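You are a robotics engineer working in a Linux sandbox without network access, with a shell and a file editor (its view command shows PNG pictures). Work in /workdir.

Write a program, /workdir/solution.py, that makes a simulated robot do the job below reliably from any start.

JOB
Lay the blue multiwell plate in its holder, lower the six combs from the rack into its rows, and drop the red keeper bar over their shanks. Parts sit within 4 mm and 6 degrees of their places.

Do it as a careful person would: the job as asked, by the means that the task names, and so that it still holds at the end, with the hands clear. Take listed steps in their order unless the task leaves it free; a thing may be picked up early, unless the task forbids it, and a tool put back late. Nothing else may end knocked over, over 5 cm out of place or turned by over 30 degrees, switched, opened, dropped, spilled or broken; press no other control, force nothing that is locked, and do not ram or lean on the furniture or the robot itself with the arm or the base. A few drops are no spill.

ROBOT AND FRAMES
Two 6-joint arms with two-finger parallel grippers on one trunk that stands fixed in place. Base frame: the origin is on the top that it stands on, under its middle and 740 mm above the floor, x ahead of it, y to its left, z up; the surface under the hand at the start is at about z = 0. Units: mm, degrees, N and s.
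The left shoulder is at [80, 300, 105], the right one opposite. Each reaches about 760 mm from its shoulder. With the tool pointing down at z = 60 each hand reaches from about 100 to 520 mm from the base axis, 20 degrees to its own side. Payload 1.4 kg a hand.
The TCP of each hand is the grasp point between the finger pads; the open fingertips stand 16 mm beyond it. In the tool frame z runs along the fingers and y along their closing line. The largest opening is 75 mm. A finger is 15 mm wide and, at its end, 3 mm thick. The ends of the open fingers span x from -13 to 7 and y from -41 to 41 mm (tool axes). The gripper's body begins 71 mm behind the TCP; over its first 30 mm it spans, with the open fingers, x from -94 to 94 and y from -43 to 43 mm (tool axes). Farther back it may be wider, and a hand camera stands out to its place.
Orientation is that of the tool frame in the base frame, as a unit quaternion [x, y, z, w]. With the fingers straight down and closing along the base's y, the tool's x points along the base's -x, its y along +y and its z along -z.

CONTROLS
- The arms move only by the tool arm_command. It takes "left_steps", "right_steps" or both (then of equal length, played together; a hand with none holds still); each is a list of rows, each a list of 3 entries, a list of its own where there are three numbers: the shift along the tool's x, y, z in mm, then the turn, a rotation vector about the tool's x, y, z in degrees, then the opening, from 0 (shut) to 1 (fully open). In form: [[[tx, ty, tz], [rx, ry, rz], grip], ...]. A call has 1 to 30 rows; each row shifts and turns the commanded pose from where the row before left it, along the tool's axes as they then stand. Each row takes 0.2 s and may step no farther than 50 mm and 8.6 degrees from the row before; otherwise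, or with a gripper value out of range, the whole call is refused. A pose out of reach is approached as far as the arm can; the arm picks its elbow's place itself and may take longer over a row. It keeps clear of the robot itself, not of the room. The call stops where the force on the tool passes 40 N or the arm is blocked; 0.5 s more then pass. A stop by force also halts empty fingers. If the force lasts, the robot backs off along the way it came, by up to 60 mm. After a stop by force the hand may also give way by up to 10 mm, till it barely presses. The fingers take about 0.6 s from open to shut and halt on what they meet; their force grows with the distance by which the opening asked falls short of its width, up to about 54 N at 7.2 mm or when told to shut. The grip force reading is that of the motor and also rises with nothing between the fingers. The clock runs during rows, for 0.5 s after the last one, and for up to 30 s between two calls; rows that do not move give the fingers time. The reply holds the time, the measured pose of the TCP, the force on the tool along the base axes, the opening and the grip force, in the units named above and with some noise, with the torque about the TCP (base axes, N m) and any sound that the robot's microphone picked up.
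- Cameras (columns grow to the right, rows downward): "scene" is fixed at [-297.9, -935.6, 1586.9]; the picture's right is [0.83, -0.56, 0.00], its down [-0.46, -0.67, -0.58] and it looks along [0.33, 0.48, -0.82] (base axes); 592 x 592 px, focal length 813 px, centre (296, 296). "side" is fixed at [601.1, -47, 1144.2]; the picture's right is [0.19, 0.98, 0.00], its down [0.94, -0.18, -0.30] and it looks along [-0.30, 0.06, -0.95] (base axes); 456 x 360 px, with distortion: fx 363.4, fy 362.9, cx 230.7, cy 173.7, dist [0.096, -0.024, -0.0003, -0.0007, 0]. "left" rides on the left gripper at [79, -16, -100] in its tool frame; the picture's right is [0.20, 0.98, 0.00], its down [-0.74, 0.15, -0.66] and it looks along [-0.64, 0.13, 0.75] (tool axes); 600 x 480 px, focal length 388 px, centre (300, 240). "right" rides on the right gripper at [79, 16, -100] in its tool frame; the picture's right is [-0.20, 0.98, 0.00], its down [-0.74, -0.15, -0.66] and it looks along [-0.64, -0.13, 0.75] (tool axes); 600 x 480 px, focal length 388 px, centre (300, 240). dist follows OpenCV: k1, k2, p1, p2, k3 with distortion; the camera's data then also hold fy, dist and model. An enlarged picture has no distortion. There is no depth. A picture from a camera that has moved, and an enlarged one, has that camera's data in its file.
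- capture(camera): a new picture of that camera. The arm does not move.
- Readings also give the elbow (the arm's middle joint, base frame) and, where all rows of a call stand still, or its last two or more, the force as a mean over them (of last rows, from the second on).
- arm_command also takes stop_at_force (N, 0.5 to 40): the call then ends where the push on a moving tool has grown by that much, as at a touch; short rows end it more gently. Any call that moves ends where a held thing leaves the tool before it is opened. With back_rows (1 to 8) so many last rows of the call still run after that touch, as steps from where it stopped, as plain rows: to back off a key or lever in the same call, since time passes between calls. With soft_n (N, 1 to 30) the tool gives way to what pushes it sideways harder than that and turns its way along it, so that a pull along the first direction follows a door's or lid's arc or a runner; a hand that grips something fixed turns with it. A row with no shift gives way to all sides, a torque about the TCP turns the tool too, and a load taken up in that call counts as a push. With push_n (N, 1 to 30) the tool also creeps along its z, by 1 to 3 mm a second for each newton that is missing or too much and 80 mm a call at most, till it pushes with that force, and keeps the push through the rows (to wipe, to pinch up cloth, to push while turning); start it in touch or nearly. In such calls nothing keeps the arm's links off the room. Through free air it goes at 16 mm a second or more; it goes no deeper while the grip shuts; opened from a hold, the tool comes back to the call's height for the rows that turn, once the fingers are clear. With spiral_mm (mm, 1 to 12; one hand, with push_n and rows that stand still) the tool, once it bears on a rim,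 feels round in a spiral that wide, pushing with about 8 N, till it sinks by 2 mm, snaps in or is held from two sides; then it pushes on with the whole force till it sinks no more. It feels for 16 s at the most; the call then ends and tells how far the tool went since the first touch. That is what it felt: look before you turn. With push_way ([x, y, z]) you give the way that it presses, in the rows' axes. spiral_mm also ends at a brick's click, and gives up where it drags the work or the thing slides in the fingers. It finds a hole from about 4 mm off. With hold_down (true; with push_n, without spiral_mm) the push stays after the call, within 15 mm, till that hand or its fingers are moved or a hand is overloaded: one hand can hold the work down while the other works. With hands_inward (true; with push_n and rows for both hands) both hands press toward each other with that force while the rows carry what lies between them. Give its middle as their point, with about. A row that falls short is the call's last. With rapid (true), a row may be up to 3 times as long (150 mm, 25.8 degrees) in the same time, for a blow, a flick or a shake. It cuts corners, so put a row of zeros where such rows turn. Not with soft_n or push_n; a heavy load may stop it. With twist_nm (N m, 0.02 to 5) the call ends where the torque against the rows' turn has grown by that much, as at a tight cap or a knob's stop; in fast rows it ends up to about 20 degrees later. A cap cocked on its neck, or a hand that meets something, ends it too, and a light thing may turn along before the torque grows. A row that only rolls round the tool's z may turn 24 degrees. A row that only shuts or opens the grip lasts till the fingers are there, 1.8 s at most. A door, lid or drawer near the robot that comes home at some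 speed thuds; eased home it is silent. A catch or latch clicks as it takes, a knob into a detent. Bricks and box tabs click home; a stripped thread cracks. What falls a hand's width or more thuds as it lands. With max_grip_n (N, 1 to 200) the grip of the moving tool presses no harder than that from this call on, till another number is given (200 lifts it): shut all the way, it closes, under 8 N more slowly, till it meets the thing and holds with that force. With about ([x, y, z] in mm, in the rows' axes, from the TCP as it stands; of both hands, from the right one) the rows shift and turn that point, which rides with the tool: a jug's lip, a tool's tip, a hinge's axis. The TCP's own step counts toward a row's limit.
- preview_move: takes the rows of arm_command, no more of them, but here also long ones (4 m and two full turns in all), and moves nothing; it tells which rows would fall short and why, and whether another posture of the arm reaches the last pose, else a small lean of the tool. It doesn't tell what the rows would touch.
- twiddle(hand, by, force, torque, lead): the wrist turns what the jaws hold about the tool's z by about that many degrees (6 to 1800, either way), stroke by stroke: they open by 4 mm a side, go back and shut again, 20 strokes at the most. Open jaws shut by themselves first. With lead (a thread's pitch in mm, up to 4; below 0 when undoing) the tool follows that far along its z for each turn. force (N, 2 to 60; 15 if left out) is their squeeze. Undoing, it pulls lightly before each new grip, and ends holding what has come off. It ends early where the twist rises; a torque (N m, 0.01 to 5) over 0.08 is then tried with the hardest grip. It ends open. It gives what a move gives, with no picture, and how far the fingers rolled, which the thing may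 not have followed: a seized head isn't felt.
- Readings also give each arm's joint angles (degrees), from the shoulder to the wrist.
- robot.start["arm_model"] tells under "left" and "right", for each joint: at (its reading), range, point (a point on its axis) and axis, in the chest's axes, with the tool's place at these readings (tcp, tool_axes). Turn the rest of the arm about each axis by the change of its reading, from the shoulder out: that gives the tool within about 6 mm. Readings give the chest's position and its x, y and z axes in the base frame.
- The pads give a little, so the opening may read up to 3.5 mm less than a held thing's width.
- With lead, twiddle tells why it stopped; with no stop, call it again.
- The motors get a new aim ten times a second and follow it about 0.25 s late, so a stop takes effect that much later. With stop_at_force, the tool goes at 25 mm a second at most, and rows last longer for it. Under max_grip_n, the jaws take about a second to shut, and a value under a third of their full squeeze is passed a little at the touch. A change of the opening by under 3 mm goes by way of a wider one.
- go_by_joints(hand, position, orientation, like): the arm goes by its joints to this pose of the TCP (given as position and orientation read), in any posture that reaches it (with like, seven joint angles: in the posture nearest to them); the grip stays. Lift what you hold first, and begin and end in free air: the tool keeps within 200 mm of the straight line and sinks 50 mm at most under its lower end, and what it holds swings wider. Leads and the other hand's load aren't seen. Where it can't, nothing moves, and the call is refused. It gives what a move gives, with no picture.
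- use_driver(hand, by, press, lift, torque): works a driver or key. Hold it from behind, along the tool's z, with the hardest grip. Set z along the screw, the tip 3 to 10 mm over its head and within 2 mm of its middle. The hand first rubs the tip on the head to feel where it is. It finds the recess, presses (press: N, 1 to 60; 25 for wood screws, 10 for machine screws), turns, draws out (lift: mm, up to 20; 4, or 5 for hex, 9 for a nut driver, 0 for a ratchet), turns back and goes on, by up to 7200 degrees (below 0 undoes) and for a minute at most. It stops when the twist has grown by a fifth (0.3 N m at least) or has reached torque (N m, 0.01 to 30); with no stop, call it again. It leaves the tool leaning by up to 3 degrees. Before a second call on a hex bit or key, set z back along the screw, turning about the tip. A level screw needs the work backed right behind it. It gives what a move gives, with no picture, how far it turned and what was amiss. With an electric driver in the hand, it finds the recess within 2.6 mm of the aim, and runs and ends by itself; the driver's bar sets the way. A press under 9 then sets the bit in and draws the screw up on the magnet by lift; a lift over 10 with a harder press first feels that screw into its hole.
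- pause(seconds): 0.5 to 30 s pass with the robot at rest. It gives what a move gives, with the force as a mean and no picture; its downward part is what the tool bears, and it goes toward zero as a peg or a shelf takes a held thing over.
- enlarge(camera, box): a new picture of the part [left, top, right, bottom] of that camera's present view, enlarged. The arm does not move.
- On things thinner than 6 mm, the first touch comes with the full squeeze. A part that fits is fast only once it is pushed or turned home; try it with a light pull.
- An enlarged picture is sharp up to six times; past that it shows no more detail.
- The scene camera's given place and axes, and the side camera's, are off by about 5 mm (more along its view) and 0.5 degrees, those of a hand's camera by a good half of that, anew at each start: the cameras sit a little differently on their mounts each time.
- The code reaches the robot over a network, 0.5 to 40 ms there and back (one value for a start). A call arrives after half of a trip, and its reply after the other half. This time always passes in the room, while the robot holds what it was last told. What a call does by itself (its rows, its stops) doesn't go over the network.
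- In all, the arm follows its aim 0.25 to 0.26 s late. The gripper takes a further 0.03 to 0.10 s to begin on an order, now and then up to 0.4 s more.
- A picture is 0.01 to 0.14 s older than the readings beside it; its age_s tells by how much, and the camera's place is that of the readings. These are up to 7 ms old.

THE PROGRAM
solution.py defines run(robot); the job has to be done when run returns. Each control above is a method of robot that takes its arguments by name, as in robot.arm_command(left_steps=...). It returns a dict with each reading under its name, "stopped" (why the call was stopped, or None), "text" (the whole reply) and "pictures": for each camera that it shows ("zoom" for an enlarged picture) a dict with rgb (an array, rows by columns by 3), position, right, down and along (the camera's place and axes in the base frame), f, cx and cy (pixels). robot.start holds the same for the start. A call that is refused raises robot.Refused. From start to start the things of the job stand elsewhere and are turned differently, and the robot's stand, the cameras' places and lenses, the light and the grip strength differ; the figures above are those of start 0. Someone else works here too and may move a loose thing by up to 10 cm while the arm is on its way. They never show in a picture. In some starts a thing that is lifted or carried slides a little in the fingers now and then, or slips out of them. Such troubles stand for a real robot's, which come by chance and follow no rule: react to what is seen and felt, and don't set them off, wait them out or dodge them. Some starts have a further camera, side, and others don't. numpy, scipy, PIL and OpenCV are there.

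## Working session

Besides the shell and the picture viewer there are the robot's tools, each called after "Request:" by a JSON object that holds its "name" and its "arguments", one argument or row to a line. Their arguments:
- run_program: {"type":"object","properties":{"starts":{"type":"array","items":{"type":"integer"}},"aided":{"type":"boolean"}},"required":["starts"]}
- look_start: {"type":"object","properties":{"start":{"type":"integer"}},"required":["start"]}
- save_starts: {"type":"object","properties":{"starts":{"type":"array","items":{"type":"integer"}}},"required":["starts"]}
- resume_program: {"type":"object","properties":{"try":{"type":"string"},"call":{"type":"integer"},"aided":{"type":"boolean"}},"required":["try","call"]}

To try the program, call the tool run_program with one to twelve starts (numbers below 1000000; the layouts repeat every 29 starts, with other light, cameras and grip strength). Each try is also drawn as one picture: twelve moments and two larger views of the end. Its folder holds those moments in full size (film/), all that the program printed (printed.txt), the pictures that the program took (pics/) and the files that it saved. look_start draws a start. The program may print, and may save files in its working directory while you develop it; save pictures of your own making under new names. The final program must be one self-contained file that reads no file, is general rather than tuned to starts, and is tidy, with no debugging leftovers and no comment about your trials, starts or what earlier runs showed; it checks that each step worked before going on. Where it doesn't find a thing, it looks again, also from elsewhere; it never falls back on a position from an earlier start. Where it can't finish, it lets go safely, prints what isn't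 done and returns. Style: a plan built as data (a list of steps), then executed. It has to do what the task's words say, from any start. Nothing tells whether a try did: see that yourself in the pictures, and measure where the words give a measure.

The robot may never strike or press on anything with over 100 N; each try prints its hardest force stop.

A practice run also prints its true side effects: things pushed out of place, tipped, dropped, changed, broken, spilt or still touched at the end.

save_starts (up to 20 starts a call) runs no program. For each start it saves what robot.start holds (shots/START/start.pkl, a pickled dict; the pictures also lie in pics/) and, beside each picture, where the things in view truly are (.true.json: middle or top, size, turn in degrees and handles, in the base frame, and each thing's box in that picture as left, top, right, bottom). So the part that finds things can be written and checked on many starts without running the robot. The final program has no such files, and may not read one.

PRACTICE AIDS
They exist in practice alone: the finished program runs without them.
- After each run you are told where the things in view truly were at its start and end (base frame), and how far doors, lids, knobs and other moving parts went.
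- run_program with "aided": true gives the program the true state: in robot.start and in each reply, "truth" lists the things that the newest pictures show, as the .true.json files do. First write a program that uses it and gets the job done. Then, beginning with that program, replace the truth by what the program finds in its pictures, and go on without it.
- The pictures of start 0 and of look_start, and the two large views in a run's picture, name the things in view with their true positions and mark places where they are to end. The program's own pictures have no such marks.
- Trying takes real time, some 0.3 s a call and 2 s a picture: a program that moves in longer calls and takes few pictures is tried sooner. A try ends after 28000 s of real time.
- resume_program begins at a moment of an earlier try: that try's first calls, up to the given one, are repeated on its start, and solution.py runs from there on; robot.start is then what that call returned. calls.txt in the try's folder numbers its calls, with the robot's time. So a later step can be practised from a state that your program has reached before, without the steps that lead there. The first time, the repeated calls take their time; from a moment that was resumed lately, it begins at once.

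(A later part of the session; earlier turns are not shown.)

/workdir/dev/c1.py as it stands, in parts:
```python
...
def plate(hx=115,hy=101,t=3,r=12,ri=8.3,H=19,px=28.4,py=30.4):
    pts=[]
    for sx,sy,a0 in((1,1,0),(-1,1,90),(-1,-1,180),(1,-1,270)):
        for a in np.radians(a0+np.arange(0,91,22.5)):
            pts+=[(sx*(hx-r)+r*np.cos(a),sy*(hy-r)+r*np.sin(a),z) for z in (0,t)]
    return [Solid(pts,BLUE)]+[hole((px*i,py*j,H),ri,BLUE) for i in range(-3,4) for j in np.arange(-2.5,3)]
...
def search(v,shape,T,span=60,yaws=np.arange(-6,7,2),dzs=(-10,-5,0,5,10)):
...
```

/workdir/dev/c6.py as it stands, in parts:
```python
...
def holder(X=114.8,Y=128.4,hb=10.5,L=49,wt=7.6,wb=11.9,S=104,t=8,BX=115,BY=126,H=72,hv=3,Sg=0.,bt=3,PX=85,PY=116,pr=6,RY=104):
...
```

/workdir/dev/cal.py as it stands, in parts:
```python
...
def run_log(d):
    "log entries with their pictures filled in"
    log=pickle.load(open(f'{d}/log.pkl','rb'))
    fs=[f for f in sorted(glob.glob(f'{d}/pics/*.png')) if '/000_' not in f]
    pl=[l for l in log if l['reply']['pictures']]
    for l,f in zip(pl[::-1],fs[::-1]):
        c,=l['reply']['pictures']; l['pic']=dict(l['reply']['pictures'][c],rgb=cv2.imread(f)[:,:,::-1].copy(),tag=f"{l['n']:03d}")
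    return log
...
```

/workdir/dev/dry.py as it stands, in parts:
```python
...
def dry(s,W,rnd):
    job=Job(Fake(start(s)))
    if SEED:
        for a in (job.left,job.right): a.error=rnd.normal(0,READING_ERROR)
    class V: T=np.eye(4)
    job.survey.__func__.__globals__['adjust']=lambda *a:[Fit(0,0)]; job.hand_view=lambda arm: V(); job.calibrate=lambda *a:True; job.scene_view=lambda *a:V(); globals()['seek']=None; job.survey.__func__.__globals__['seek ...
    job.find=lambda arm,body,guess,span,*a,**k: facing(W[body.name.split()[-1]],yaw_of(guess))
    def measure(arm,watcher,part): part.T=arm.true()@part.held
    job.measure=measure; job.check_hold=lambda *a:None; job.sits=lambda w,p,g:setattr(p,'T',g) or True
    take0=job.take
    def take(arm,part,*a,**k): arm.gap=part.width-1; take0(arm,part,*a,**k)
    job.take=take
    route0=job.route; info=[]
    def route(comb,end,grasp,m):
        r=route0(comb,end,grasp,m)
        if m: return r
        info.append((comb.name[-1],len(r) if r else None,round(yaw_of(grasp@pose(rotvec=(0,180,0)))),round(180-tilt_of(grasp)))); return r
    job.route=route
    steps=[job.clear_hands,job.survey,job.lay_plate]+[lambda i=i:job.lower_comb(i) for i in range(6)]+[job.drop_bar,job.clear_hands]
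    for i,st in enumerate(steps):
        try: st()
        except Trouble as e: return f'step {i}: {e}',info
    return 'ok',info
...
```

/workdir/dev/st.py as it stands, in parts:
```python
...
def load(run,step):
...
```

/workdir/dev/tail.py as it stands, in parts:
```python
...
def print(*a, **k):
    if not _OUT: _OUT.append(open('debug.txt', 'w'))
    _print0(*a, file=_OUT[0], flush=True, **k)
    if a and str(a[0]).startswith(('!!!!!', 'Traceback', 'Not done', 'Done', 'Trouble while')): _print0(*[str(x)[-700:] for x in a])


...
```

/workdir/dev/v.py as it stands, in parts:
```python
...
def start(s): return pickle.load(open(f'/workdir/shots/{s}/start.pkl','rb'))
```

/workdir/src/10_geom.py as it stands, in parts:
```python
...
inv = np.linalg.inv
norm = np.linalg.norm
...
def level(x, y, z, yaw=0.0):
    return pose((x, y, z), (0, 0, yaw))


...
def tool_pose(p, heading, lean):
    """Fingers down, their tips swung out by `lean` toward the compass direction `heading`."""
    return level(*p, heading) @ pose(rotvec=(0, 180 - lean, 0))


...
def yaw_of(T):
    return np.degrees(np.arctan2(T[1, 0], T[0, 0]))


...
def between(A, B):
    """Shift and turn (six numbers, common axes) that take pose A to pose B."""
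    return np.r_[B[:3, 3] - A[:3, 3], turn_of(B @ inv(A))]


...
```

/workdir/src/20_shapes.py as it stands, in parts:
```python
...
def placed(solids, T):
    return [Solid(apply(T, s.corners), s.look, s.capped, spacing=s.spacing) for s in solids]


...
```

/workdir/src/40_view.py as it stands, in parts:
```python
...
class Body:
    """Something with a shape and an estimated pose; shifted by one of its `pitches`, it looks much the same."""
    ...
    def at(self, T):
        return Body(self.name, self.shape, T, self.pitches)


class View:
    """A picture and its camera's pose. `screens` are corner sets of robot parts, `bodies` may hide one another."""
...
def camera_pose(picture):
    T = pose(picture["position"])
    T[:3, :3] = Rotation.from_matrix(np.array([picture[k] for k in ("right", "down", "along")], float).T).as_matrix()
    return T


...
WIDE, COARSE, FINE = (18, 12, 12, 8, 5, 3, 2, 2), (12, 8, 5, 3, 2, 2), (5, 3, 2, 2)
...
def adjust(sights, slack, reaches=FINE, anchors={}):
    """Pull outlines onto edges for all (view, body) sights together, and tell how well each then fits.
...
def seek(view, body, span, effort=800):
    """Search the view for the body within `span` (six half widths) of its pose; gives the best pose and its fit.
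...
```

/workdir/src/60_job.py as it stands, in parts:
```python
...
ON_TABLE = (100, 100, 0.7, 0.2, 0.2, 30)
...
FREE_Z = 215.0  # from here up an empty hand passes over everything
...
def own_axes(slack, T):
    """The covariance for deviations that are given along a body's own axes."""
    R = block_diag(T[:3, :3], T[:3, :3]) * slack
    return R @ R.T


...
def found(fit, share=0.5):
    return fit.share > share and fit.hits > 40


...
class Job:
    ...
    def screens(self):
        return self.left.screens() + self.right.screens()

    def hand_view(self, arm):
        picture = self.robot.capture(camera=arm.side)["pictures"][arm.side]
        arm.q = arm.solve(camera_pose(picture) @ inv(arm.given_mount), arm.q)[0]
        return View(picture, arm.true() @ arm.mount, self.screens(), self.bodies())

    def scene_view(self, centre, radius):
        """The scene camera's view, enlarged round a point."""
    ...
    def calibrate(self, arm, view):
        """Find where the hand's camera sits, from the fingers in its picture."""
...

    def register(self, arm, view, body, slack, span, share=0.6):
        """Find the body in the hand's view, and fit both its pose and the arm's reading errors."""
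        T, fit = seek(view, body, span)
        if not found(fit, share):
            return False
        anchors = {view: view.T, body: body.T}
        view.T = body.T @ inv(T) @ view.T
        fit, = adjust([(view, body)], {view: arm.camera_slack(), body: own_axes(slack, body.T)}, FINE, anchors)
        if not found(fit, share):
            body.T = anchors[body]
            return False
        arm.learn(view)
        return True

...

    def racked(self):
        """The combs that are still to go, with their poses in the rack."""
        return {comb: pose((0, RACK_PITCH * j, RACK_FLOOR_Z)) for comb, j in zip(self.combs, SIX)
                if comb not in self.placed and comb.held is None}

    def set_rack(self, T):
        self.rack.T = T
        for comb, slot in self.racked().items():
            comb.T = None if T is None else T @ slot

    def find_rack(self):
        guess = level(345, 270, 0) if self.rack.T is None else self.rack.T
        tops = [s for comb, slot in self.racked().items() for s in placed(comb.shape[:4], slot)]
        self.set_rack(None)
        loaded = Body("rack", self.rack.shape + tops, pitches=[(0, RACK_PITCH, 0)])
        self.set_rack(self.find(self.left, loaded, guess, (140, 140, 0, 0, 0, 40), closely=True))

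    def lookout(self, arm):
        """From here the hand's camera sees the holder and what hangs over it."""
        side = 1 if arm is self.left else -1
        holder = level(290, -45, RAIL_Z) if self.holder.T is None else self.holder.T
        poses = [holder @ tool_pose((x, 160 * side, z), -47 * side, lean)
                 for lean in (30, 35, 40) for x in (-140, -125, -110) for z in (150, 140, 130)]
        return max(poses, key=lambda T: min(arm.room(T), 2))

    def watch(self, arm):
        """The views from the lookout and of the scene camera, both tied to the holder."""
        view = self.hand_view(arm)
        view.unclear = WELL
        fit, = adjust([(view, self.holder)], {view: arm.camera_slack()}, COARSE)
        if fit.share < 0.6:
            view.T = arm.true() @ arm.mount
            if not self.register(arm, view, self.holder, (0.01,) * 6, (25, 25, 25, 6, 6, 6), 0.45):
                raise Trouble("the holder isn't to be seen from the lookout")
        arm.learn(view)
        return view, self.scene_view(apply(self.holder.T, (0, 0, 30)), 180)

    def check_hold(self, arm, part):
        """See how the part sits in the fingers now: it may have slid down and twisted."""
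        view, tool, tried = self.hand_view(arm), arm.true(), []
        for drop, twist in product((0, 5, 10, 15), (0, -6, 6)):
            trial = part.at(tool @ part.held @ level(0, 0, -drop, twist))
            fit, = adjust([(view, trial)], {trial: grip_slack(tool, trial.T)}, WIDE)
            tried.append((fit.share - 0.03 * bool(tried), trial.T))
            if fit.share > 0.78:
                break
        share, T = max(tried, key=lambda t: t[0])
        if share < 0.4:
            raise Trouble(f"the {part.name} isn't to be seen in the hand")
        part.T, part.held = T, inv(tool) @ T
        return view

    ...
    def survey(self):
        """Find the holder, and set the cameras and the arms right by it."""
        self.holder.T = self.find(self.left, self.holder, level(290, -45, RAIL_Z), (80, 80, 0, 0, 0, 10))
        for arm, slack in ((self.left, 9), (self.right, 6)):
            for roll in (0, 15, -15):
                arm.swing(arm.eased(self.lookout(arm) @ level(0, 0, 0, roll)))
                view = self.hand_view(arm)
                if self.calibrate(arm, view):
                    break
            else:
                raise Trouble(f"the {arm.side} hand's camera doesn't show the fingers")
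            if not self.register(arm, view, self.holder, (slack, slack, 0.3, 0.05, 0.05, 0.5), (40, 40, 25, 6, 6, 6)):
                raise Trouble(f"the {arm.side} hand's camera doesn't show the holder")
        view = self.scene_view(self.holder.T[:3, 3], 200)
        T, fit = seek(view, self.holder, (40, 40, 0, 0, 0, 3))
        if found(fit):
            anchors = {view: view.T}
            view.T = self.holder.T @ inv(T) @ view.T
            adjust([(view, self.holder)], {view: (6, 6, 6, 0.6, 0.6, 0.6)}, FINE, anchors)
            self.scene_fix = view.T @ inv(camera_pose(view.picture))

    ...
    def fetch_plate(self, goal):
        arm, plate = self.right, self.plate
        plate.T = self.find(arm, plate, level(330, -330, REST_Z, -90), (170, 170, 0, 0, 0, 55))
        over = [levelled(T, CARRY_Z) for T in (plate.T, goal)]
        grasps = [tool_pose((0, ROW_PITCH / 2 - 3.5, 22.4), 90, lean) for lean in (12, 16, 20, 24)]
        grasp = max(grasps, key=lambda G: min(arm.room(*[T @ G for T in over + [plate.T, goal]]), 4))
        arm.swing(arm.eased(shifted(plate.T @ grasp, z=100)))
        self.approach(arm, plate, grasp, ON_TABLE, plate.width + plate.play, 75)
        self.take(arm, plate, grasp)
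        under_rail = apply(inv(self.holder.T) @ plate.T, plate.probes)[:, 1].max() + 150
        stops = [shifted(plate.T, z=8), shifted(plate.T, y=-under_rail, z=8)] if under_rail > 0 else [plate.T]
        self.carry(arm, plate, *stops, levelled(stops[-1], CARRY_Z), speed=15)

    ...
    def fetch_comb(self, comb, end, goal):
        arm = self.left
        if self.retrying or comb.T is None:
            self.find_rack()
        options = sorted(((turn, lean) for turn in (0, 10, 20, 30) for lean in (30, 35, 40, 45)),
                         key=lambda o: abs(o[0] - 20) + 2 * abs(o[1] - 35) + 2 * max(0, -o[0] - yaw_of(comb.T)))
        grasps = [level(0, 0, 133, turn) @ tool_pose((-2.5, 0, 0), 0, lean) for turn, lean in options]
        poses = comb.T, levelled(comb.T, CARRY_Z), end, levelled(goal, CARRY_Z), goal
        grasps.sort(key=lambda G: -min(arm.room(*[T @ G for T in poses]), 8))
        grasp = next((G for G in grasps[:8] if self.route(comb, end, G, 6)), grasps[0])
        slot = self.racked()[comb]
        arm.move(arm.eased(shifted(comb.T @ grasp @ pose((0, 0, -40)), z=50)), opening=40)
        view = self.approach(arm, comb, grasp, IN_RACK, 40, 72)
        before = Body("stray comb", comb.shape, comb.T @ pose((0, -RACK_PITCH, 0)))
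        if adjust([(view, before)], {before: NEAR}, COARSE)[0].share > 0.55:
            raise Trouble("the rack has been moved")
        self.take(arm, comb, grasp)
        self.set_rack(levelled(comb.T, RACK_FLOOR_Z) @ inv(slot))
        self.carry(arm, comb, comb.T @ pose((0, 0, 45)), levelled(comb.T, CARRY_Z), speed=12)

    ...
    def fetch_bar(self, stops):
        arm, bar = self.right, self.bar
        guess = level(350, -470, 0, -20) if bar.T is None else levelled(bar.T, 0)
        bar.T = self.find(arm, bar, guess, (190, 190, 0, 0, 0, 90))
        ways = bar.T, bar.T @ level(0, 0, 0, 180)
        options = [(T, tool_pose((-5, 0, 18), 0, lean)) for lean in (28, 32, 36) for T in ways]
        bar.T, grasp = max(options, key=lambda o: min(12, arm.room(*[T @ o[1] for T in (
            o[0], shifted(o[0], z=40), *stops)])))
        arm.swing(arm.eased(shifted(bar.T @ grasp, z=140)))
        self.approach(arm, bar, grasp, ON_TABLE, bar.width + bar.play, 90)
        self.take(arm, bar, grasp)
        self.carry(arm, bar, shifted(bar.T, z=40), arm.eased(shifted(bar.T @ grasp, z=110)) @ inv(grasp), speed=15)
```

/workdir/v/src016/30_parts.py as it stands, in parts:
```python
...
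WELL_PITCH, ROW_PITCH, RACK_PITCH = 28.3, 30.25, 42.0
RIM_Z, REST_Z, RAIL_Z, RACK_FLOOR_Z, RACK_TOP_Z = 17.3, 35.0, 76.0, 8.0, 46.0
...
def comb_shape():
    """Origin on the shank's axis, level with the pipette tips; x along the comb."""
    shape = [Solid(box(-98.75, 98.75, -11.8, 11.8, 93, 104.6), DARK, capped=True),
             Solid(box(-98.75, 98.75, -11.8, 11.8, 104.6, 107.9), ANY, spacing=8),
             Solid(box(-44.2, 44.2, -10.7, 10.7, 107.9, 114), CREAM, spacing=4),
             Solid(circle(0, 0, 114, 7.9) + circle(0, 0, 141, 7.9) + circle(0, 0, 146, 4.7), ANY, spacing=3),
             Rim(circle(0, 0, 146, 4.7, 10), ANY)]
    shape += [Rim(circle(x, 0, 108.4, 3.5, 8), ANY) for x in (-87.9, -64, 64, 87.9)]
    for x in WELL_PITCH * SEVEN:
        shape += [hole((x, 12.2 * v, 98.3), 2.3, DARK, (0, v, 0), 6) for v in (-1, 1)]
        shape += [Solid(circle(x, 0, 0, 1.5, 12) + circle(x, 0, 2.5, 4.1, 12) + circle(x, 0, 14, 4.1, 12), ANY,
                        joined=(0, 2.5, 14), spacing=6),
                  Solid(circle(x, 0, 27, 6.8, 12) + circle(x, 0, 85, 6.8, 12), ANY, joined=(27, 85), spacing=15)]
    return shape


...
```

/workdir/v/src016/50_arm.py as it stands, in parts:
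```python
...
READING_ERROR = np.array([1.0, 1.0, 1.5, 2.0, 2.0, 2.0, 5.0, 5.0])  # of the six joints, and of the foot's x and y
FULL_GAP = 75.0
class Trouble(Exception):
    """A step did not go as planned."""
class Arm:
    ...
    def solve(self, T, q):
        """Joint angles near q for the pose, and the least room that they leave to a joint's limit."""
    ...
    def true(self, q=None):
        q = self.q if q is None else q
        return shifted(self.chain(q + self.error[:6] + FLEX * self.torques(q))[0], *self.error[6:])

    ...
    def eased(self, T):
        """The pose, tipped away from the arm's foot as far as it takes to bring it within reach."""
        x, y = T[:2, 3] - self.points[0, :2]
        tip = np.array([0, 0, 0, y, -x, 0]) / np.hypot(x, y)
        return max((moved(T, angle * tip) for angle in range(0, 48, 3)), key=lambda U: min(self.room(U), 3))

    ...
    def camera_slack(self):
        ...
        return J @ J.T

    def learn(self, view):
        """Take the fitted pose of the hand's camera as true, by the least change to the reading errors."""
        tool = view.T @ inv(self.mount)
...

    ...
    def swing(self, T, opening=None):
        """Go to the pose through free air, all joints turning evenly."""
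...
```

```bash
cd /workdir && sed -i 's/-10.7, 10.7, 107.9, 114)/-10.7, 10.7, 107.9, 113.6)/' src/30_parts.py && cd dev && cat > t2.py <<'EOF'
from ev import *
import re
def one(d):
    log=run_log(d); job=Job(type('F',(),dict(start=pickle.load(open(d+'/start.pkl','rb'))))())
    m=re.search(r'seek holder in \d+_zoom: \S+ \[(\S+) (\S+)',open(d+'/debug.txt').read()); H=level(float(m[1]),float(m[2]),76)
    out=[]; rnd=np.random.default_rng(1)
    for a in (job.left,job.right):
        es=[e for e in log if 'pic' in e and a.side in e['reply']['pictures']]
        if not es: continue
        e=es[0]; a.gap=75
        a.q=a.solve(camera_pose(e['pic'])@inv(a.given_mount),[x for x in log[:e['n']] if x.get('arm',{}).get('side')==a.side][-1]['arm']['q'])[0]
        for k in range(3):
            a.error=rnd.normal(0,READING_ERROR)*(0,1.5,2)[k]
            v=View(e['pic'],a.true()@a.mount,a.screens()); b=job.holder.at(H); r=[]
            for span,eff in (((40,40,25,6,6,6),800),((70,70,60,10,10,10),800),((80,80,70,12,12,12),4000)):
                T,f=seek(v,b,span,eff); r.append(f.share)
            out.append(r)
    return d,np.array(out)
if __name__=='__main__':
    with Pool(2) as p: R=p.map(one,sorted(glob.glob('/workdir/runs/017_start*'))[:10])
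    np.set_printoptions(precision=2)
    for d,r in R:
        if d.endswith('45'): print(r)
    A=np.vstack([r for d,r in R]); print((A>.6).mean(0),[(A[k::3]>.6).mean(0) for k in range(3)],'highest false',A[A<.6].max())
EOF
rm -rf ../runs/017_start46; OMP_NUM_THREADS=1 python t2.py; grep -h "left error" ../runs/01[4-7]*/debug.txt | head -0; for r in ../runs/01[4-7]*; do grep -m1 "seek holder in 00._left" $r/debug.txt | sed 's/.*off//' ; done | sort -k3 | awk '{gsub(/[\[\]]/," "); print sqrt($1^2+$2^2+$3^2)}' | sort -n | tail -8 | tr '\n' ' '
```

```text
[[0.82 0.82 0.82]
 [0.82 0.82 0.82]
 [0.2  0.82 0.82]]
[0.98 1.   1.  ] [array([1., 1., 1.]), array([1., 1., 1.]), array([0.95, 1.  , 1.  ])] highest false 0.19571865443425077
31.3982 34.9304 39.5022 40.3084 49.1822 67.1556 67.4521 67.6785 
```

```bash
cd /workdir/dev; sed -n 8,11p ../runs/017_start45/debug.txt | cut -c1-330; cat > t3.py <<'EOF'
from ev import *
d='/workdir/runs/017_start45'; log=run_log(d); job=Job(type('F',(),dict(start=pickle.load(open(d+'/start.pkl','rb'))))())
a=job.left; e=log[6]; a.gap=75
a.q=a.solve(camera_pose(e['pic'])@inv(a.given_mount),log[5]['arm']['q'])[0]
v=View(e['pic'],a.true()@a.mount,a.screens()); job.calibrate(a,v); print(between(a.given_mount,a.mount))
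for H in (level(265.9,-72.5,76),level(267.5,-70.3,76,-.3)):
    T,f=seek(v,job.holder.at(H),(40,40,25,6,6,6)); print(f.share,between(H,T))
    T,f=seek(v,job.holder.at(H),(70,70,60,10,10,10)); print(f.share,between(H,T))
EOF
python t3.py
```

```text
  6 t=13.0 l at [128.6  91.  226.1] miss [ 0.4  0.2  0.1 -0.1  0.1  0.3] gap 74.9 F [-1.3, 1.9, -1.8]  
0.74 0.74 0.74 0.74 0.74 0.74 0.74 0.74 0.74 0.74 0.74 0.74 0.74 0.74 0.74 0.74 0.74 0.74 0.44 0.74 0.74 0.74 0.74 0.74 0.74 0.74 0.74    seek holder in 007_left: 98/0.26 [242.0 -93.1 134.2 | -11.6 -2.2 -5.7] off [-25.5 -23.3  58.2 -11.7  -1.6  -5.6] 2.4s
!!!!! step 1 call 7: the left hand's camera doesn't show the holder
Trouble: the left hand's camera doesn't show the holder
[-1.7 -0.6  4.7  0.3  0.1 -0.2]
0.8211586901763224 [-24.3 -49.2  54.7  -8.1  -3.5  -1. ]
0.8211586901763224 [-24.3 -49.2  54.7  -8.1  -3.5  -1. ]
0.06923076923076923 [-8.5  0.2  6.3  3.2 -2.7  3.1]
0.8211586901763224 [-25.9 -51.4  54.7  -8.1  -3.5  -0.7]
```

```bash
cd /workdir && cat > dev/ed.py <<'EOF'
def edit(p,*pairs):
    p='/workdir/src/'+p; s=open(p).read()
    for a,b in pairs:
        if isinstance(a,tuple):
            i=s.index(a[0]); j=s.index(a[1],i); s=s[:i]+b+s[j:]
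        else:
            assert s.count(a)==1,(s.count(a),a); s=s.replace(a,b)
    open(p,'w').write(s)
EOF
cd dev; python - <<'EOF'
from ed import edit
edit('60_job.py',
(('    def register(','    def racked('),'''    def tie(self, arm, view, body, T, slack):
        """The body shows at T in the hand's view: share the difference between its pose and the reading errors."""
        anchors = {view: view.T, body: body.T}
        view.T = body.T @ inv(T) @ view.T
        fit, = adjust([(view, body)], {view: arm.camera_slack(), body: own_axes(slack, body.T)}, FINE, anchors)
        return fit

    def register(self, arm, view, body, slack, span, share=0.55):
        """Find the body in the hand's view, and set both its pose and the arm's reading errors right."""
        before, (T, fit) = body.T, seek(view, body, span)
        if found(fit, share) and found(self.tie(arm, view, body, T, slack), share):
            arm.learn(view)
            return True
        body.T = before
        return False

    def find(self, arm, body, guess, span, closely=False):
        """Find a body that stands within span of the guess: from afar by the scene camera, else by the hand's."""
        centre, foot = guess[:3, 3], arm.points[0]
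        bearing = np.degrees(np.arctan2(*(centre - foot)[1::-1]))
        radius = max(norm((centre - foot)[:2]) - 220, 120)
        for turn in (0, -25, 25) if closely else (None, 0, -25, 25):
            if turn is not None:
                over = level(*foot[:2], 0, bearing + turn) @ tool_pose((radius, 0, FREE_Z), 0, 30)
                arm.swing(arm.eased(over), FULL_GAP)
            for camera in ("scene",) if turn is None else ("hand", "scene"):
                view = self.hand_view(arm) if camera == "hand" else self.scene_view(centre, span[0] + 140)
                T, fit = seek(view, body.at(guess), span, 3000 if camera == "hand" else 1000)
                if not found(fit):
                    continue
                eye = view.T[:3, 3]
                body.T = level(*eye + (T[:3, 3] - eye) * (centre[2] - eye[2]) / (T[2, 3] - eye[2]), yaw_of(T))
                if camera == "hand" and found(self.tie(arm, view, body, T, ON_TABLE)):
                    arm.learn(view)
                return
        raise Trouble(f"the {body.name} is nowhere to be seen")

'''),
(('    def set_rack(','    def lookout('),'''    def set_rack(self, T):
        self.rack.T = T
        for comb, slot in self.racked().items():
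            comb.T = None if T is None else T @ slot

    def find_rack(self):
        before = self.rack.T
        tops = [s for comb, slot in self.racked().items() for s in placed(comb.shape[:4], slot)]
        loaded = Body("rack", self.rack.shape + tops, before, [(0, RACK_PITCH, 0)])
        self.set_rack(None)
        try:
            self.find(self.left, loaded, level(345, 270, 0) if before is None else before, (140, 140, 0, 0, 0, 40), True)
        finally:
            self.set_rack(loaded.T)

'''),
("(25, 25, 25, 6, 6, 6), 0.45)","(50, 50, 40, 8, 8, 8), 0.45)"),
('''        if share < 0.4:
            raise Trouble(f"the {part.name} isn't to be seen in the hand")
        part.T, part.held = T, inv(tool) @ T
''','''        if share > 0.5:
            part.held = inv(tool) @ T
        part.T = tool @ part.held
'''),
("        self.holder.T = self.find(self.left,","        self.find(self.left,"),
("            if not self.register(arm, view, self.holder, (slack, slack, 0.3, 0.05, 0.05, 0.5), (40, 40, 25, 6, 6, 6)):\n",
 "            if not self.register(arm, view, self.holder, (slack, slack, 0.3, 0.05, 0.05, 0.5), (80, 80, 60, 10, 10, 10)):\n"),
("        plate.T = self.find(arm, plate, level(330, -330, REST_Z, -90), (170, 170, 0, 0, 0, 55))","        self.find(arm, plate, level(330, -330, REST_Z, -90), (170, 170, 0, 0, 0, 55), self.retrying)"),
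("        bar.T = self.find(arm, bar, guess, (190, 190, 0, 0, 0, 90))","        self.find(arm, bar, guess, (190, 190, 0, 0, 0, 90), self.retrying)"),
("for turn in (0, 10, 20, 30) for lean","for turn in (0, 5, 10, 20, 30) for lean"),
("        if self.retrying or comb.T is None:\n","        if self.retrying or self.rack.T is None:\n"),
)
EOF
sed -i 's/job.find=lambda arm,body,guess,span,\*a,\*\*k: facing(W\[body.name.split()\[-1\]\],yaw_of(guess))/job.find=lambda arm,body,guess,span,*a,**k: setattr(body,"T",facing(W[body.name.split()[-1]],yaw_of(guess)))/' dry.py; OMP_NUM_THREADS=1 python dry.py | cut -c1-150; grep -B3 -A14 "call 22" ../runs/017_start41/debug.txt | cut -c1-160
```

```text
0 H[308. -22.] R[422. 291.   2.] ok 1:6/20/35 2:8/20/35 3:9/20/35 4:10/20/35 5:11/20/35 6:11/20/35 18s
1 H[308. -22.] R[380. 305.  -9.] ok 1:6/20/35 2:7/20/35 3:8/20/35 4:9/20/35 5:11/20/35 6:11/20/35 15s
2 H[308. -22.] R[379. 286. -25.] ok 1:5/30/35 2:6/30/35 3:8/30/35 4:9/30/35 5:9/30/35 6:10/30/35 15s
3 H[258. -72.] R[300. 242.   5.] ok 1:6/10/40 2:7/10/35 3:8/10/35 4:9/20/35 5:10/20/35 6:12/20/35 15s
4 H[308. -22.] R[292. 327.  12.] ok 1:7/10/40 2:8/20/35 3:8/20/35 4:10/20/35 5:11/20/35 6:11/20/35 14s
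5 H[308. -22.] R[371. 269. -15.] ok 1:5/20/35 2:7/20/35 3:8/20/35 4:9/20/35 5:10/20/35 6:11/20/35 13s
6 H[258. -72.] R[342. 233. -16.] ok 1:5/20/35 2:7/20/35 3:9/20/35 4:9/20/35 5:10/20/35 6:11/20/35 14s
7 H[258. -72.] R[339. 235.  16.] ok 1:6/5/40 2:9/5/35 3:10/10/35 4:10/20/35 5:11/20/35 6:12/20/35 16s
8 H[308. -22.] R[399. 289.   0.] ok 1:6/20/35 2:8/20/35 3:9/20/35 4:10/20/35 5:11/20/35 6:11/20/35 16s
10 H[258. -72.] R[282. 273. -22.] ok 1:6/20/35 2:7/20/35 3:8/20/35 4:9/20/35 5:10/20/35 6:11/20/35 14s
11 H[308. -22.] R[374. 260.   4.] ok 1:5/20/40 2:8/20/35 3:8/20/35 4:10/20/35 5:10/20/35 6:11/20/35 13s
12 H[308. -72.] R[414. 259.   7.] ok 1:6/20/40 2:9/20/35 3:9/20/35 4:9/20/35 5:10/20/35 6:11/20/35 21s
13 H[308. -72.] R[377. 263. -25.] ok 1:6/30/40 2:7/30/35 3:8/30/35 4:9/30/35 5:10/30/35 6:10/30/35 17s
15 H[308. -22.] R[354. 330. -21.] ok 1:6/20/35 2:7/20/35 3:8/20/35 4:9/20/35 5:10/20/35 6:11/20/35 15s
16 H[258. -72.] R[272. 291. -16.] ok 1:6/20/40 2:7/20/35 3:9/20/35 4:9/20/35 5:10/20/35 6:12/20/35 14s
17 H[258. -72.] R[290. 287. -19.] ok 1:6/20/35 2:7/20/35 3:8/20/35 4:9/20/35 5:10/20/35 6:11/20/35 14s
18 H[258. -72.] R[365. 212.   4.] ok 1:5/10/35 2:9/10/35 3:9/20/35 4:10/20/35 5:10/20/35 6:12/20/35 15s
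19 H[308. -72.] R[314. 291.  28.] ok 1:7/5/45 2:8/10/40 3:9/10/35 4:10/10/35 5:11/20/35 6:11/20/35 18s
 20 t=30.4 r at [ 390.4 -395.6   58.1] miss [ 0.2 -0.2  0.7  0.1 -0.2 -0.1] gap 24.4 F [3.0, -1.2, 0.2]  
 21 t=31.9 r at [ 390.2 -395.6   57.6] miss [ 0.  -0.1  0.2 -0.1 -0.1 -0. ] gap 20.3 F [-0.3, -1.2, 1.0]  
 22 t=34.2 r at [ 392.1 -396.5  133. ] miss [0. 0. 0. 0. 0. 0.] gap 0.0 F [0.6, 0.1, 1.1] stopped in row 8 (right hand): the held thing left the tool; the comma
!!!!! step 2 call 22: the held thing left the tool
Trouble: the right arm was stopped: stopped in row 8 (right hand): the held thing left the tool; the commanded pose is now the measured one
 23 t=35.2 l at [185.4  92.  225.7] miss [ 1.6 -0.  -0.4  0.1 -0.5  0.9] gap 75.0 F [-0.7, 0.6, -0.2]  
 24 t=36.7 r at [ 392.6 -397.2  135.1] miss [-0.  -0.4  0.  -0.  -0.  -0. ] gap 20.0 F [1.0, -0.4, 0.9]  
 25 t=39.0 r at [ 393.  -396.1  221.1] miss [ 0.4  1.1 -3.9 -0.1  0.3 -0. ] gap 20.0 F [-1.2, 0.1, -1.0]  
 26 t=41.5 r at [ 185.1 -226.8  226. ] miss [ 0.9  1.2  0.   0.2 -0.4 -0. ] gap 74.8 F [0.5, -1.4, -0.1]  
===== step 2 lay the plate in its holder (after call 26)
 27 t=42.5 l at [185.4  91.9 225.7] miss [ 1.6 -0.1 -0.4  0.1 -0.5  0.9] gap 75.0 F [-0.3, -0.6, 0.2]  
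   fit 028_left: holder 224/0.84 | cam [-2.3 -2.8 -0.9  0.  -0.1  0.3]
      left error [ 0.  -1.3  0.1 -4.   0.8  1.9 -4.3  2.6]
   fit 028_left: plate 18/0.13 | cam 
   fit 029_zoom: plate 0/0.00 | cam 
      plate [324.0 -74.7 80.4 | 0.3 1.0 -90.4] truth off [-47.1 327.1  45.9] yaw 0.6 tilt 0
 30 t=45.1 r at [ 179.1 -312.4  214.9] miss [-0.1  0.9 -0.1  0.1  0.1  0.3] gap 74.8 F [0.0, 1.2, 1.7]  
   seek plate in 031_right: 328/0.62 [377.6 -395.8 30.8 | -1.6 0.2 -91.2] off [ 47.6 -65.8  -4.2   0.2   1.6  -1.2] 2.8s
--
   fit 219_zoom: comb 3 105/0.89 | cam 
      comb 3 [340.3 -69.5 5.3 | 0.4 0.1 -89.9] truth off [-14.2   4.4  -0.7] yaw 0.1 tilt 0
220 t=284.5 l at [343.  -68.6 225.8] miss [-0.9 -0.8  0.8 -0.4 -0.4 -0.2] gap 23.2 F [-0.7, 0.9, -1.2]  
===== step 6 lower comb 4 into its row (after call 220)
221 t=289.4 l at [395.1 276.7 221.3] miss [-2.  -0.3 -2.5 -0.3 -0.  -0.9] gap 40.2 F [-0.6, -0.3, -1.4]  
222 t=290.6 l at [379.3 269.7 198.4] miss [-1.5  1.2 -1.6 -0.   0.4 -0.3] gap 40.2 F [0.2, -0.4, 0.5]  
   seek comb 4 in 223_left: 213/0.86 [423.6 284.6 10.6 | -1.5 -0.6 7.4] off [ 3.9 -4.   2.6 -1.4 -0.8 -0. ] 1.7s
   fit 223_left: comb 4 213/0.86 | cam [-0.4  2.9  0.8 -0.9 -0.2 -0.1]
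      comb 4 [420.4 287.7 8.0 | -1.1 0.0 7.4] truth off [ 9.2  7.1 -0. ] yaw 0.4 tilt 2
      left error [ 0.1 -1.2  0.8 -4.5  1.6  1.4 -6.7  4.2]
224 t=292.8 l at [410.7 284.7 163.1] miss [-1.  -1.4  0.2 -0.1 -0.3 -0.1] gap 40.2 F [0.3, -0.5, 0.5]  
225 t=293.8 l at [411.1 286.  162.3] miss [-0.6 -0.1 -0.5 -0.1 -0.2  0. ] gap 40.2 F [-0.1, 0.5, -0.3]  
   seek comb 4 in 226_left: 197/0.85 [420.5 288.7 8.3 | -1.3 -0.1 7.6] off [ 0.1  1.   0.3 -0.1 -0.1  0.2] 0.5s
   fit 226_left: comb 4 193/0.84 | cam [-0.6  1.2  0.1 -0.1  0.   0.2]
      comb 4 [419.3 288.9 8.0 | -1.1 0.0 7.5] truth off [ 8.1  8.3 -0. ] yaw 0.5 tilt 2
      left error [ 0.1 -1.2  0.8 -4.4  1.5  1.3 -6.7  4.2]
227 t=295.3 l at [410.3 287.2 162.1] miss [-0.3 -0.2 -0.8 -0.1 -0.  -0.1] gap 40.2 F [-0.8, 0.0, 0.3]  
   fit 226_leftF: stray comb 19/0.12 | cam 
```

```bash
cd /workdir && ls && wc -l src/* && cat dev/build.sh
```

```text
__pycache__
dev
pics
runs
shots
solution.py
src
start0
v
   77 src/10_geom.py
  103 src/20_shapes.py
   74 src/30_parts.py
  230 src/40_view.py
  181 src/50_arm.py
  506 src/60_job.py
   33 src/90_run.py
 1204 total
#!/bin/bash
# build.sh final | build.sh [LAST] [runs/NNN_startK STEP]
cd /workdir
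cat src/*.py > solution.py
[ "$1" = final ] && exit
cat dev/tail.py >> solution.py
echo "LAST = ${1:-99}" >> solution.py
if [ -n "$2" ]; then echo "RESUME = ('$2', $3)" >> solution.py; python -c "import pickle;print('resume at call',pickle.load(open('$2/state_$3.pkl','rb'))['n'])"; else echo "RESUME = None" >> solution.py; fi
python -m py_compile solution.py
```

```bash
cd /workdir && cat src/10_geom.py src/20_shapes.py src/30_parts.py
```

```text
from itertools import product

import cv2
import numpy as np
from numpy.lib.stride_tricks import sliding_window_view
from scipy.linalg import block_diag
from scipy.sparse.csgraph import dijkstra
from scipy.spatial import ConvexHull, cKDTree
from scipy.spatial.transform import Rotation

inv = np.linalg.inv
norm = np.linalg.norm


# ---------------------------------------------------------------- poses (4 x 4, mm and degrees)

def pose(p=(0, 0, 0), rotvec=(0, 0, 0)):
    T = np.eye(4)
    T[:3, :3] = cv2.Rodrigues(np.radians(np.array(rotvec, float)))[0]
    T[:3, 3] = p
    return T


def level(x, y, z, yaw=0.0):
    return pose((x, y, z), (0, 0, yaw))


def shifted(T, x=0.0, y=0.0, z=0.0):
    return pose((x, y, z)) @ T


def tool_pose(p, heading, lean):
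    """Fingers down, their tips swung out by `lean` toward the compass direction `heading`."""
    return level(*p, heading) @ pose(rotvec=(0, 180 - lean, 0))


def apply(T, points):
    return np.asarray(points, float) @ T[:3, :3].T + T[:3, 3]


def turn_of(T):
    return np.degrees(cv2.Rodrigues(T[:3, :3])[0].ravel())


def yaw_of(T):
    return np.degrees(np.arctan2(T[1, 0], T[0, 0]))


def tilt_of(T):
    return np.degrees(np.arccos(np.clip(T[2, 2], -1, 1)))


def wrap(angle, period=360.0):
    return (angle + period / 2) % period - period / 2


def between(A, B):
    """Shift and turn (six numbers, common axes) that take pose A to pose B."""
    return np.r_[B[:3, 3] - A[:3, 3], turn_of(B @ inv(A))]


def moved(T, step):
    """Pose T shifted by step[:3] and turned about its own origin by step[3:], in common axes."""
    out = pose(rotvec=step[3:]) @ T
    out[:3, 3] = T[:3, 3] + step[:3]
    return out


def levelled(T, z):
    return level(T[0, 3], T[1, 3], z, yaw_of(T))


def facing(T, heading):
    """Every part looks the same after half a turn: the one of its two poses whose yaw is nearer the heading."""
    return T if abs(wrap(yaw_of(T) - heading)) <= 90 else T @ level(0, 0, 0, 180)


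# ---------------------------------------------------------------- outlines of solids

DARK, BLUE, WELL, RED, BRIGHT, CREAM, ANY = range(7)


class Solid:
    """A convex body. It hides what lies behind it; with a look, its outline is also sought in pictures.

    A capped body has another one lying on its top face; at the `joined` values along `axis` it goes on unbroken.
    """

    def __init__(self, corners, look=None, capped=False, joined=(), axis=2, spacing=5.0):
        hull = ConvexHull(np.array(corners, float))
        self.corners = hull.points[hull.vertices]
        self.centre = self.corners.mean(0)
        self.radius = norm(self.corners - self.centre, axis=1).max()
        self.planes = np.unique(hull.equations.round(5), axis=0)
        self.look, self.capped, self.spacing = look, capped, spacing
        rows = []
        for i, neighbours in enumerate(hull.neighbors if look is not None else []):
            for k, j in enumerate(neighbours):
                n1, n2 = hull.equations[[i, j], :3]
                a, b = hull.points[np.delete(hull.simplices[i], k)]
                if j > i and n1 @ n2 < 0.9999 and not (a[axis] == b[axis] and a[axis] in joined):
                    rows += [np.r_[p, d, n1, n2] for p, d in dots_along(a, b, spacing)]
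        self.edges = np.array(rows).reshape(-1, 4, 3)

    def outline(self, eye):
        p, d, n1, n2 = self.edges.transpose(1, 0, 2)
        grazing = 0.12 * norm(eye - p, axis=1) * self.capped
        front = [(((eye - p) * n).sum(1) > grazing) & ~(self.capped & (n[:, 2] > 0.99)) for n in (n1, n2)]
        keep = front[0] != front[1]
        n = np.where(front[0][:, None], n1, n2)[keep]
        inward = np.cross(n, d[keep])
        inward *= np.sign(((self.centre - p[keep]) * inward).sum(1))[:, None]
        return p[keep], d[keep], inward


class Rim:
    """A flat closed line on a face; seen from outside, the look lies on its left."""

    def __init__(self, corners, look, normal=(0, 0, 1), spacing=5.0):
        corners = np.array(corners, float)
        rows = [np.r_[p, d] for a, b in zip(corners, np.roll(corners, -1, 0)) for p, d in dots_along(a, b, spacing)]
        self.p, self.d = np.array(rows).reshape(-1, 2, 3).transpose(1, 0, 2)
        self.look, self.normal = look, np.array(normal, float)

    def outline(self, eye):
        ray = eye - self.p
        keep = ray @ self.normal > 0.2 * norm(ray, axis=1)
        return self.p[keep], self.d[keep], np.cross(self.normal, self.d[keep])


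def dots_along(a, b, spacing):
    count = max(1, round(norm(b - a) / spacing))
    return [(a + (b - a) * (i + 0.5) / count, (b - a) / norm(b - a)) for i in range(count)]


def box(x0, x1, y0, y1, z0, z1):
    return [(x, y, z) for x in (x0, x1) for y in (y0, y1) for z in (z0, z1)]


def circle(x, y, z, radius, count=16):
    a = (np.arange(count) + 0.5) * 2 * np.pi / count
    return [(x + radius * c, y + radius * s, z) for c, s in zip(np.cos(a), np.sin(a))]


def rod(a, b, radius):
    ball = [p for z in (-0.6, 0.6) for p in circle(0, 0, z * radius, 0.9 * radius, 8)]
    return np.vstack([np.add(end, ball) for end in (a, b)])


def hole(centre, radius, look, normal=(0, 0, 1), count=10):
    """A round opening or spot in a face that has the given look."""
    across = np.cross(normal, (1, 0, 0))
    ring = np.array(circle(0, 0, 0, radius / np.cos(np.pi / count), count))[::-1]
    return Rim(np.array(centre) + ring[:, :1] * (1, 0, 0) + ring[:, 1:2] * across, look, normal, spacing=99)


def placed(solids, T):
    return [Solid(apply(T, s.corners), s.look, s.capped, spacing=s.spacing) for s in solids]


def hidden(points, eye, solids):
    """Which points the solids hide from the eye (all in the solids' frame)."""
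    out = np.zeros(len(points), bool)
    ray = points - eye
    length = norm(ray, axis=1)
    ray = ray / length[:, None]
    for solid in solids:
        if not isinstance(solid, Solid):
            continue
        along = ray @ (solid.centre - eye)
        near = np.flatnonzero(~out & (norm(solid.centre - eye) ** 2 - along ** 2 < solid.radius ** 2))
        slope = ray[near] @ solid.planes[:, :3].T
        height = solid.planes[:, :3] @ eye + solid.planes[:, 3] + 0.15
        reach = -height / np.where(np.abs(slope) < 1e-9, 1e-9, slope)
        enter = np.where(slope < 0, reach, 0).max(1)
        leave = np.where(slope >= 0, reach, 1e9).min(1)
        out[near] = (enter < leave) & (enter < length[near])
    return out


# ---------------------------------------------------------------- the parts

WELL_PITCH, ROW_PITCH, RACK_PITCH = 28.3, 30.25, 42.0
RIM_Z, REST_Z, RAIL_Z, RACK_FLOOR_Z, RACK_TOP_Z = 17.3, 35.0, 76.0, 8.0, 46.0
SIX, SEVEN = np.arange(-2.5, 3), np.arange(-3, 4)


def slab(half_x, half_y, z0, z1, radius):
    return [(x + np.sign(x) * (half_x - radius), y + np.sign(y) * (half_y - radius), z)
            for x, y, _ in circle(0, 0, 0, radius) for z in (z0, z1)]


def plate_shape():
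    """Origin in the middle of the underside, x along the rows."""
    wells = [hole((WELL_PITCH * i, ROW_PITCH * j, RIM_Z), 8.15, WELL, count=8) for i in SEVEN for j in SIX]
    notch = [(u * x, y, z) for u in (-1, 1) for x, y in ((101, 0), (115, 14.5)) for z in (0, 3)]
    half = np.array([p for p in slab(115, 101.15, 0, 3, 14) if p[1] > 0] + notch)
    sheet = [Solid(half * (1, v, 1), BLUE, joined=(0,), axis=1, spacing=3.5) for v in (-1, 1)]
    return sheet + [Solid(box(-93, 93, -84, 84, 3, 16))] + wells


def holder_shape():
    """Origin midway between the rails' tops, x along the rails."""
    shape = [Solid(box(-113.35, 113.35, -127.2, 127.2, -73.15, -71.75), BRIGHT, spacing=10)]
    section = ((0, 0), (12.15, 0), (12.15, 4.6), (8, 11), (0, 11))
    for v in (-1, 1):
        shape.append(Solid(box(-113.8, 113.8, 103.25 * v, 127.6 * v, -7.4, 0), ANY, spacing=10))
        for u in (-1, 1):
            shape += [Solid([(u * x, v * (127.6 - w), z) for x in (65, 113.8) for w, z in section], DARK, spacing=4),
                      Solid([(u * (113.8 - w), v * y, z) for y in (102.8, 115.45) for w, z in section], DARK, spacing=4),
                      Solid(circle(84.4 * u, 115.9 * v, -71.75, 6.5) + circle(84.4 * u, 115.9 * v, -7.4, 6.5), ANY,
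                            joined=(-7.4,), spacing=10)]
    return shape


def comb_shape():
    """Origin on the shank's axis, level with the pipette tips; x along the comb."""
    shape = [Solid(box(-98.75, 98.75, -11.8, 11.8, 93, 104.6), DARK, capped=True),
             Solid(box(-98.75, 98.75, -11.8, 11.8, 104.6, 107.9), ANY, spacing=8),
             Solid(box(-44.2, 44.2, -10.7, 10.7, 107.9, 113.6), CREAM, spacing=4),
             Solid(circle(0, 0, 114, 7.9) + circle(0, 0, 141, 7.9) + circle(0, 0, 146, 4.7), ANY, spacing=3),
             Rim(circle(0, 0, 146, 4.7, 10), ANY)]
    shape += [Rim(circle(x, 0, 108.4, 3.5, 8), ANY) for x in (-87.9, -64, 64, 87.9)]
    for x in WELL_PITCH * SEVEN:
        shape += [hole((x, 12.2 * v, 98.3), 2.3, DARK, (0, v, 0), 6) for v in (-1, 1)]
        shape += [Solid(circle(x, 0, 0, 1.5, 12) + circle(x, 0, 2.5, 4.1, 12) + circle(x, 0, 14, 4.1, 12), ANY,
                        joined=(0, 2.5, 14), spacing=6),
                  Solid(circle(x, 0, 27, 6.8, 12) + circle(x, 0, 85, 6.8, 12), ANY, joined=(27, 85), spacing=15)]
    return shape


def rack_shape():
    """Origin in the middle of the foot, x along the rows."""
    return [Solid(slab(106, 126, 38, RACK_TOP_Z, 8), BRIGHT, spacing=8), Solid(box(-106, 106, -126, 126, 0, 38))]


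def bar_shape():
    """Origin in the middle of the underside, x along the bar."""
    holes = [hole((x, 0, 14), 8.7, ANY, count=14) for x in ROW_PITCH * SIX]
    return [Solid(box(-93, 93, -16, 16, 0, 14), RED, spacing=4)] + holes


def finger_shape(gap):
    """Both fingers in the tool frame."""
    shape = []
    for v in (-1, 1):
        tip, pad, root = ([(x, v * (gap / 2 + y), z) for x, y in ((front, 0), (back, 0), (front, thick), (back, thin))]
                          for z, front, back, thick, thin in ((14.6, 5.6, -5.8, 2.8, 2.8), (-11.4, 5.7, -26.3, 7.3, 5),
                                                              (-51.4, 7.4, -47.7, 22.4, 12)))
        shape += [Solid(tip + pad, DARK, joined=(-11.4,), spacing=2),
                  Solid(pad + root, DARK, joined=(-11.4, -51.4), spacing=3)]
    return shape
```

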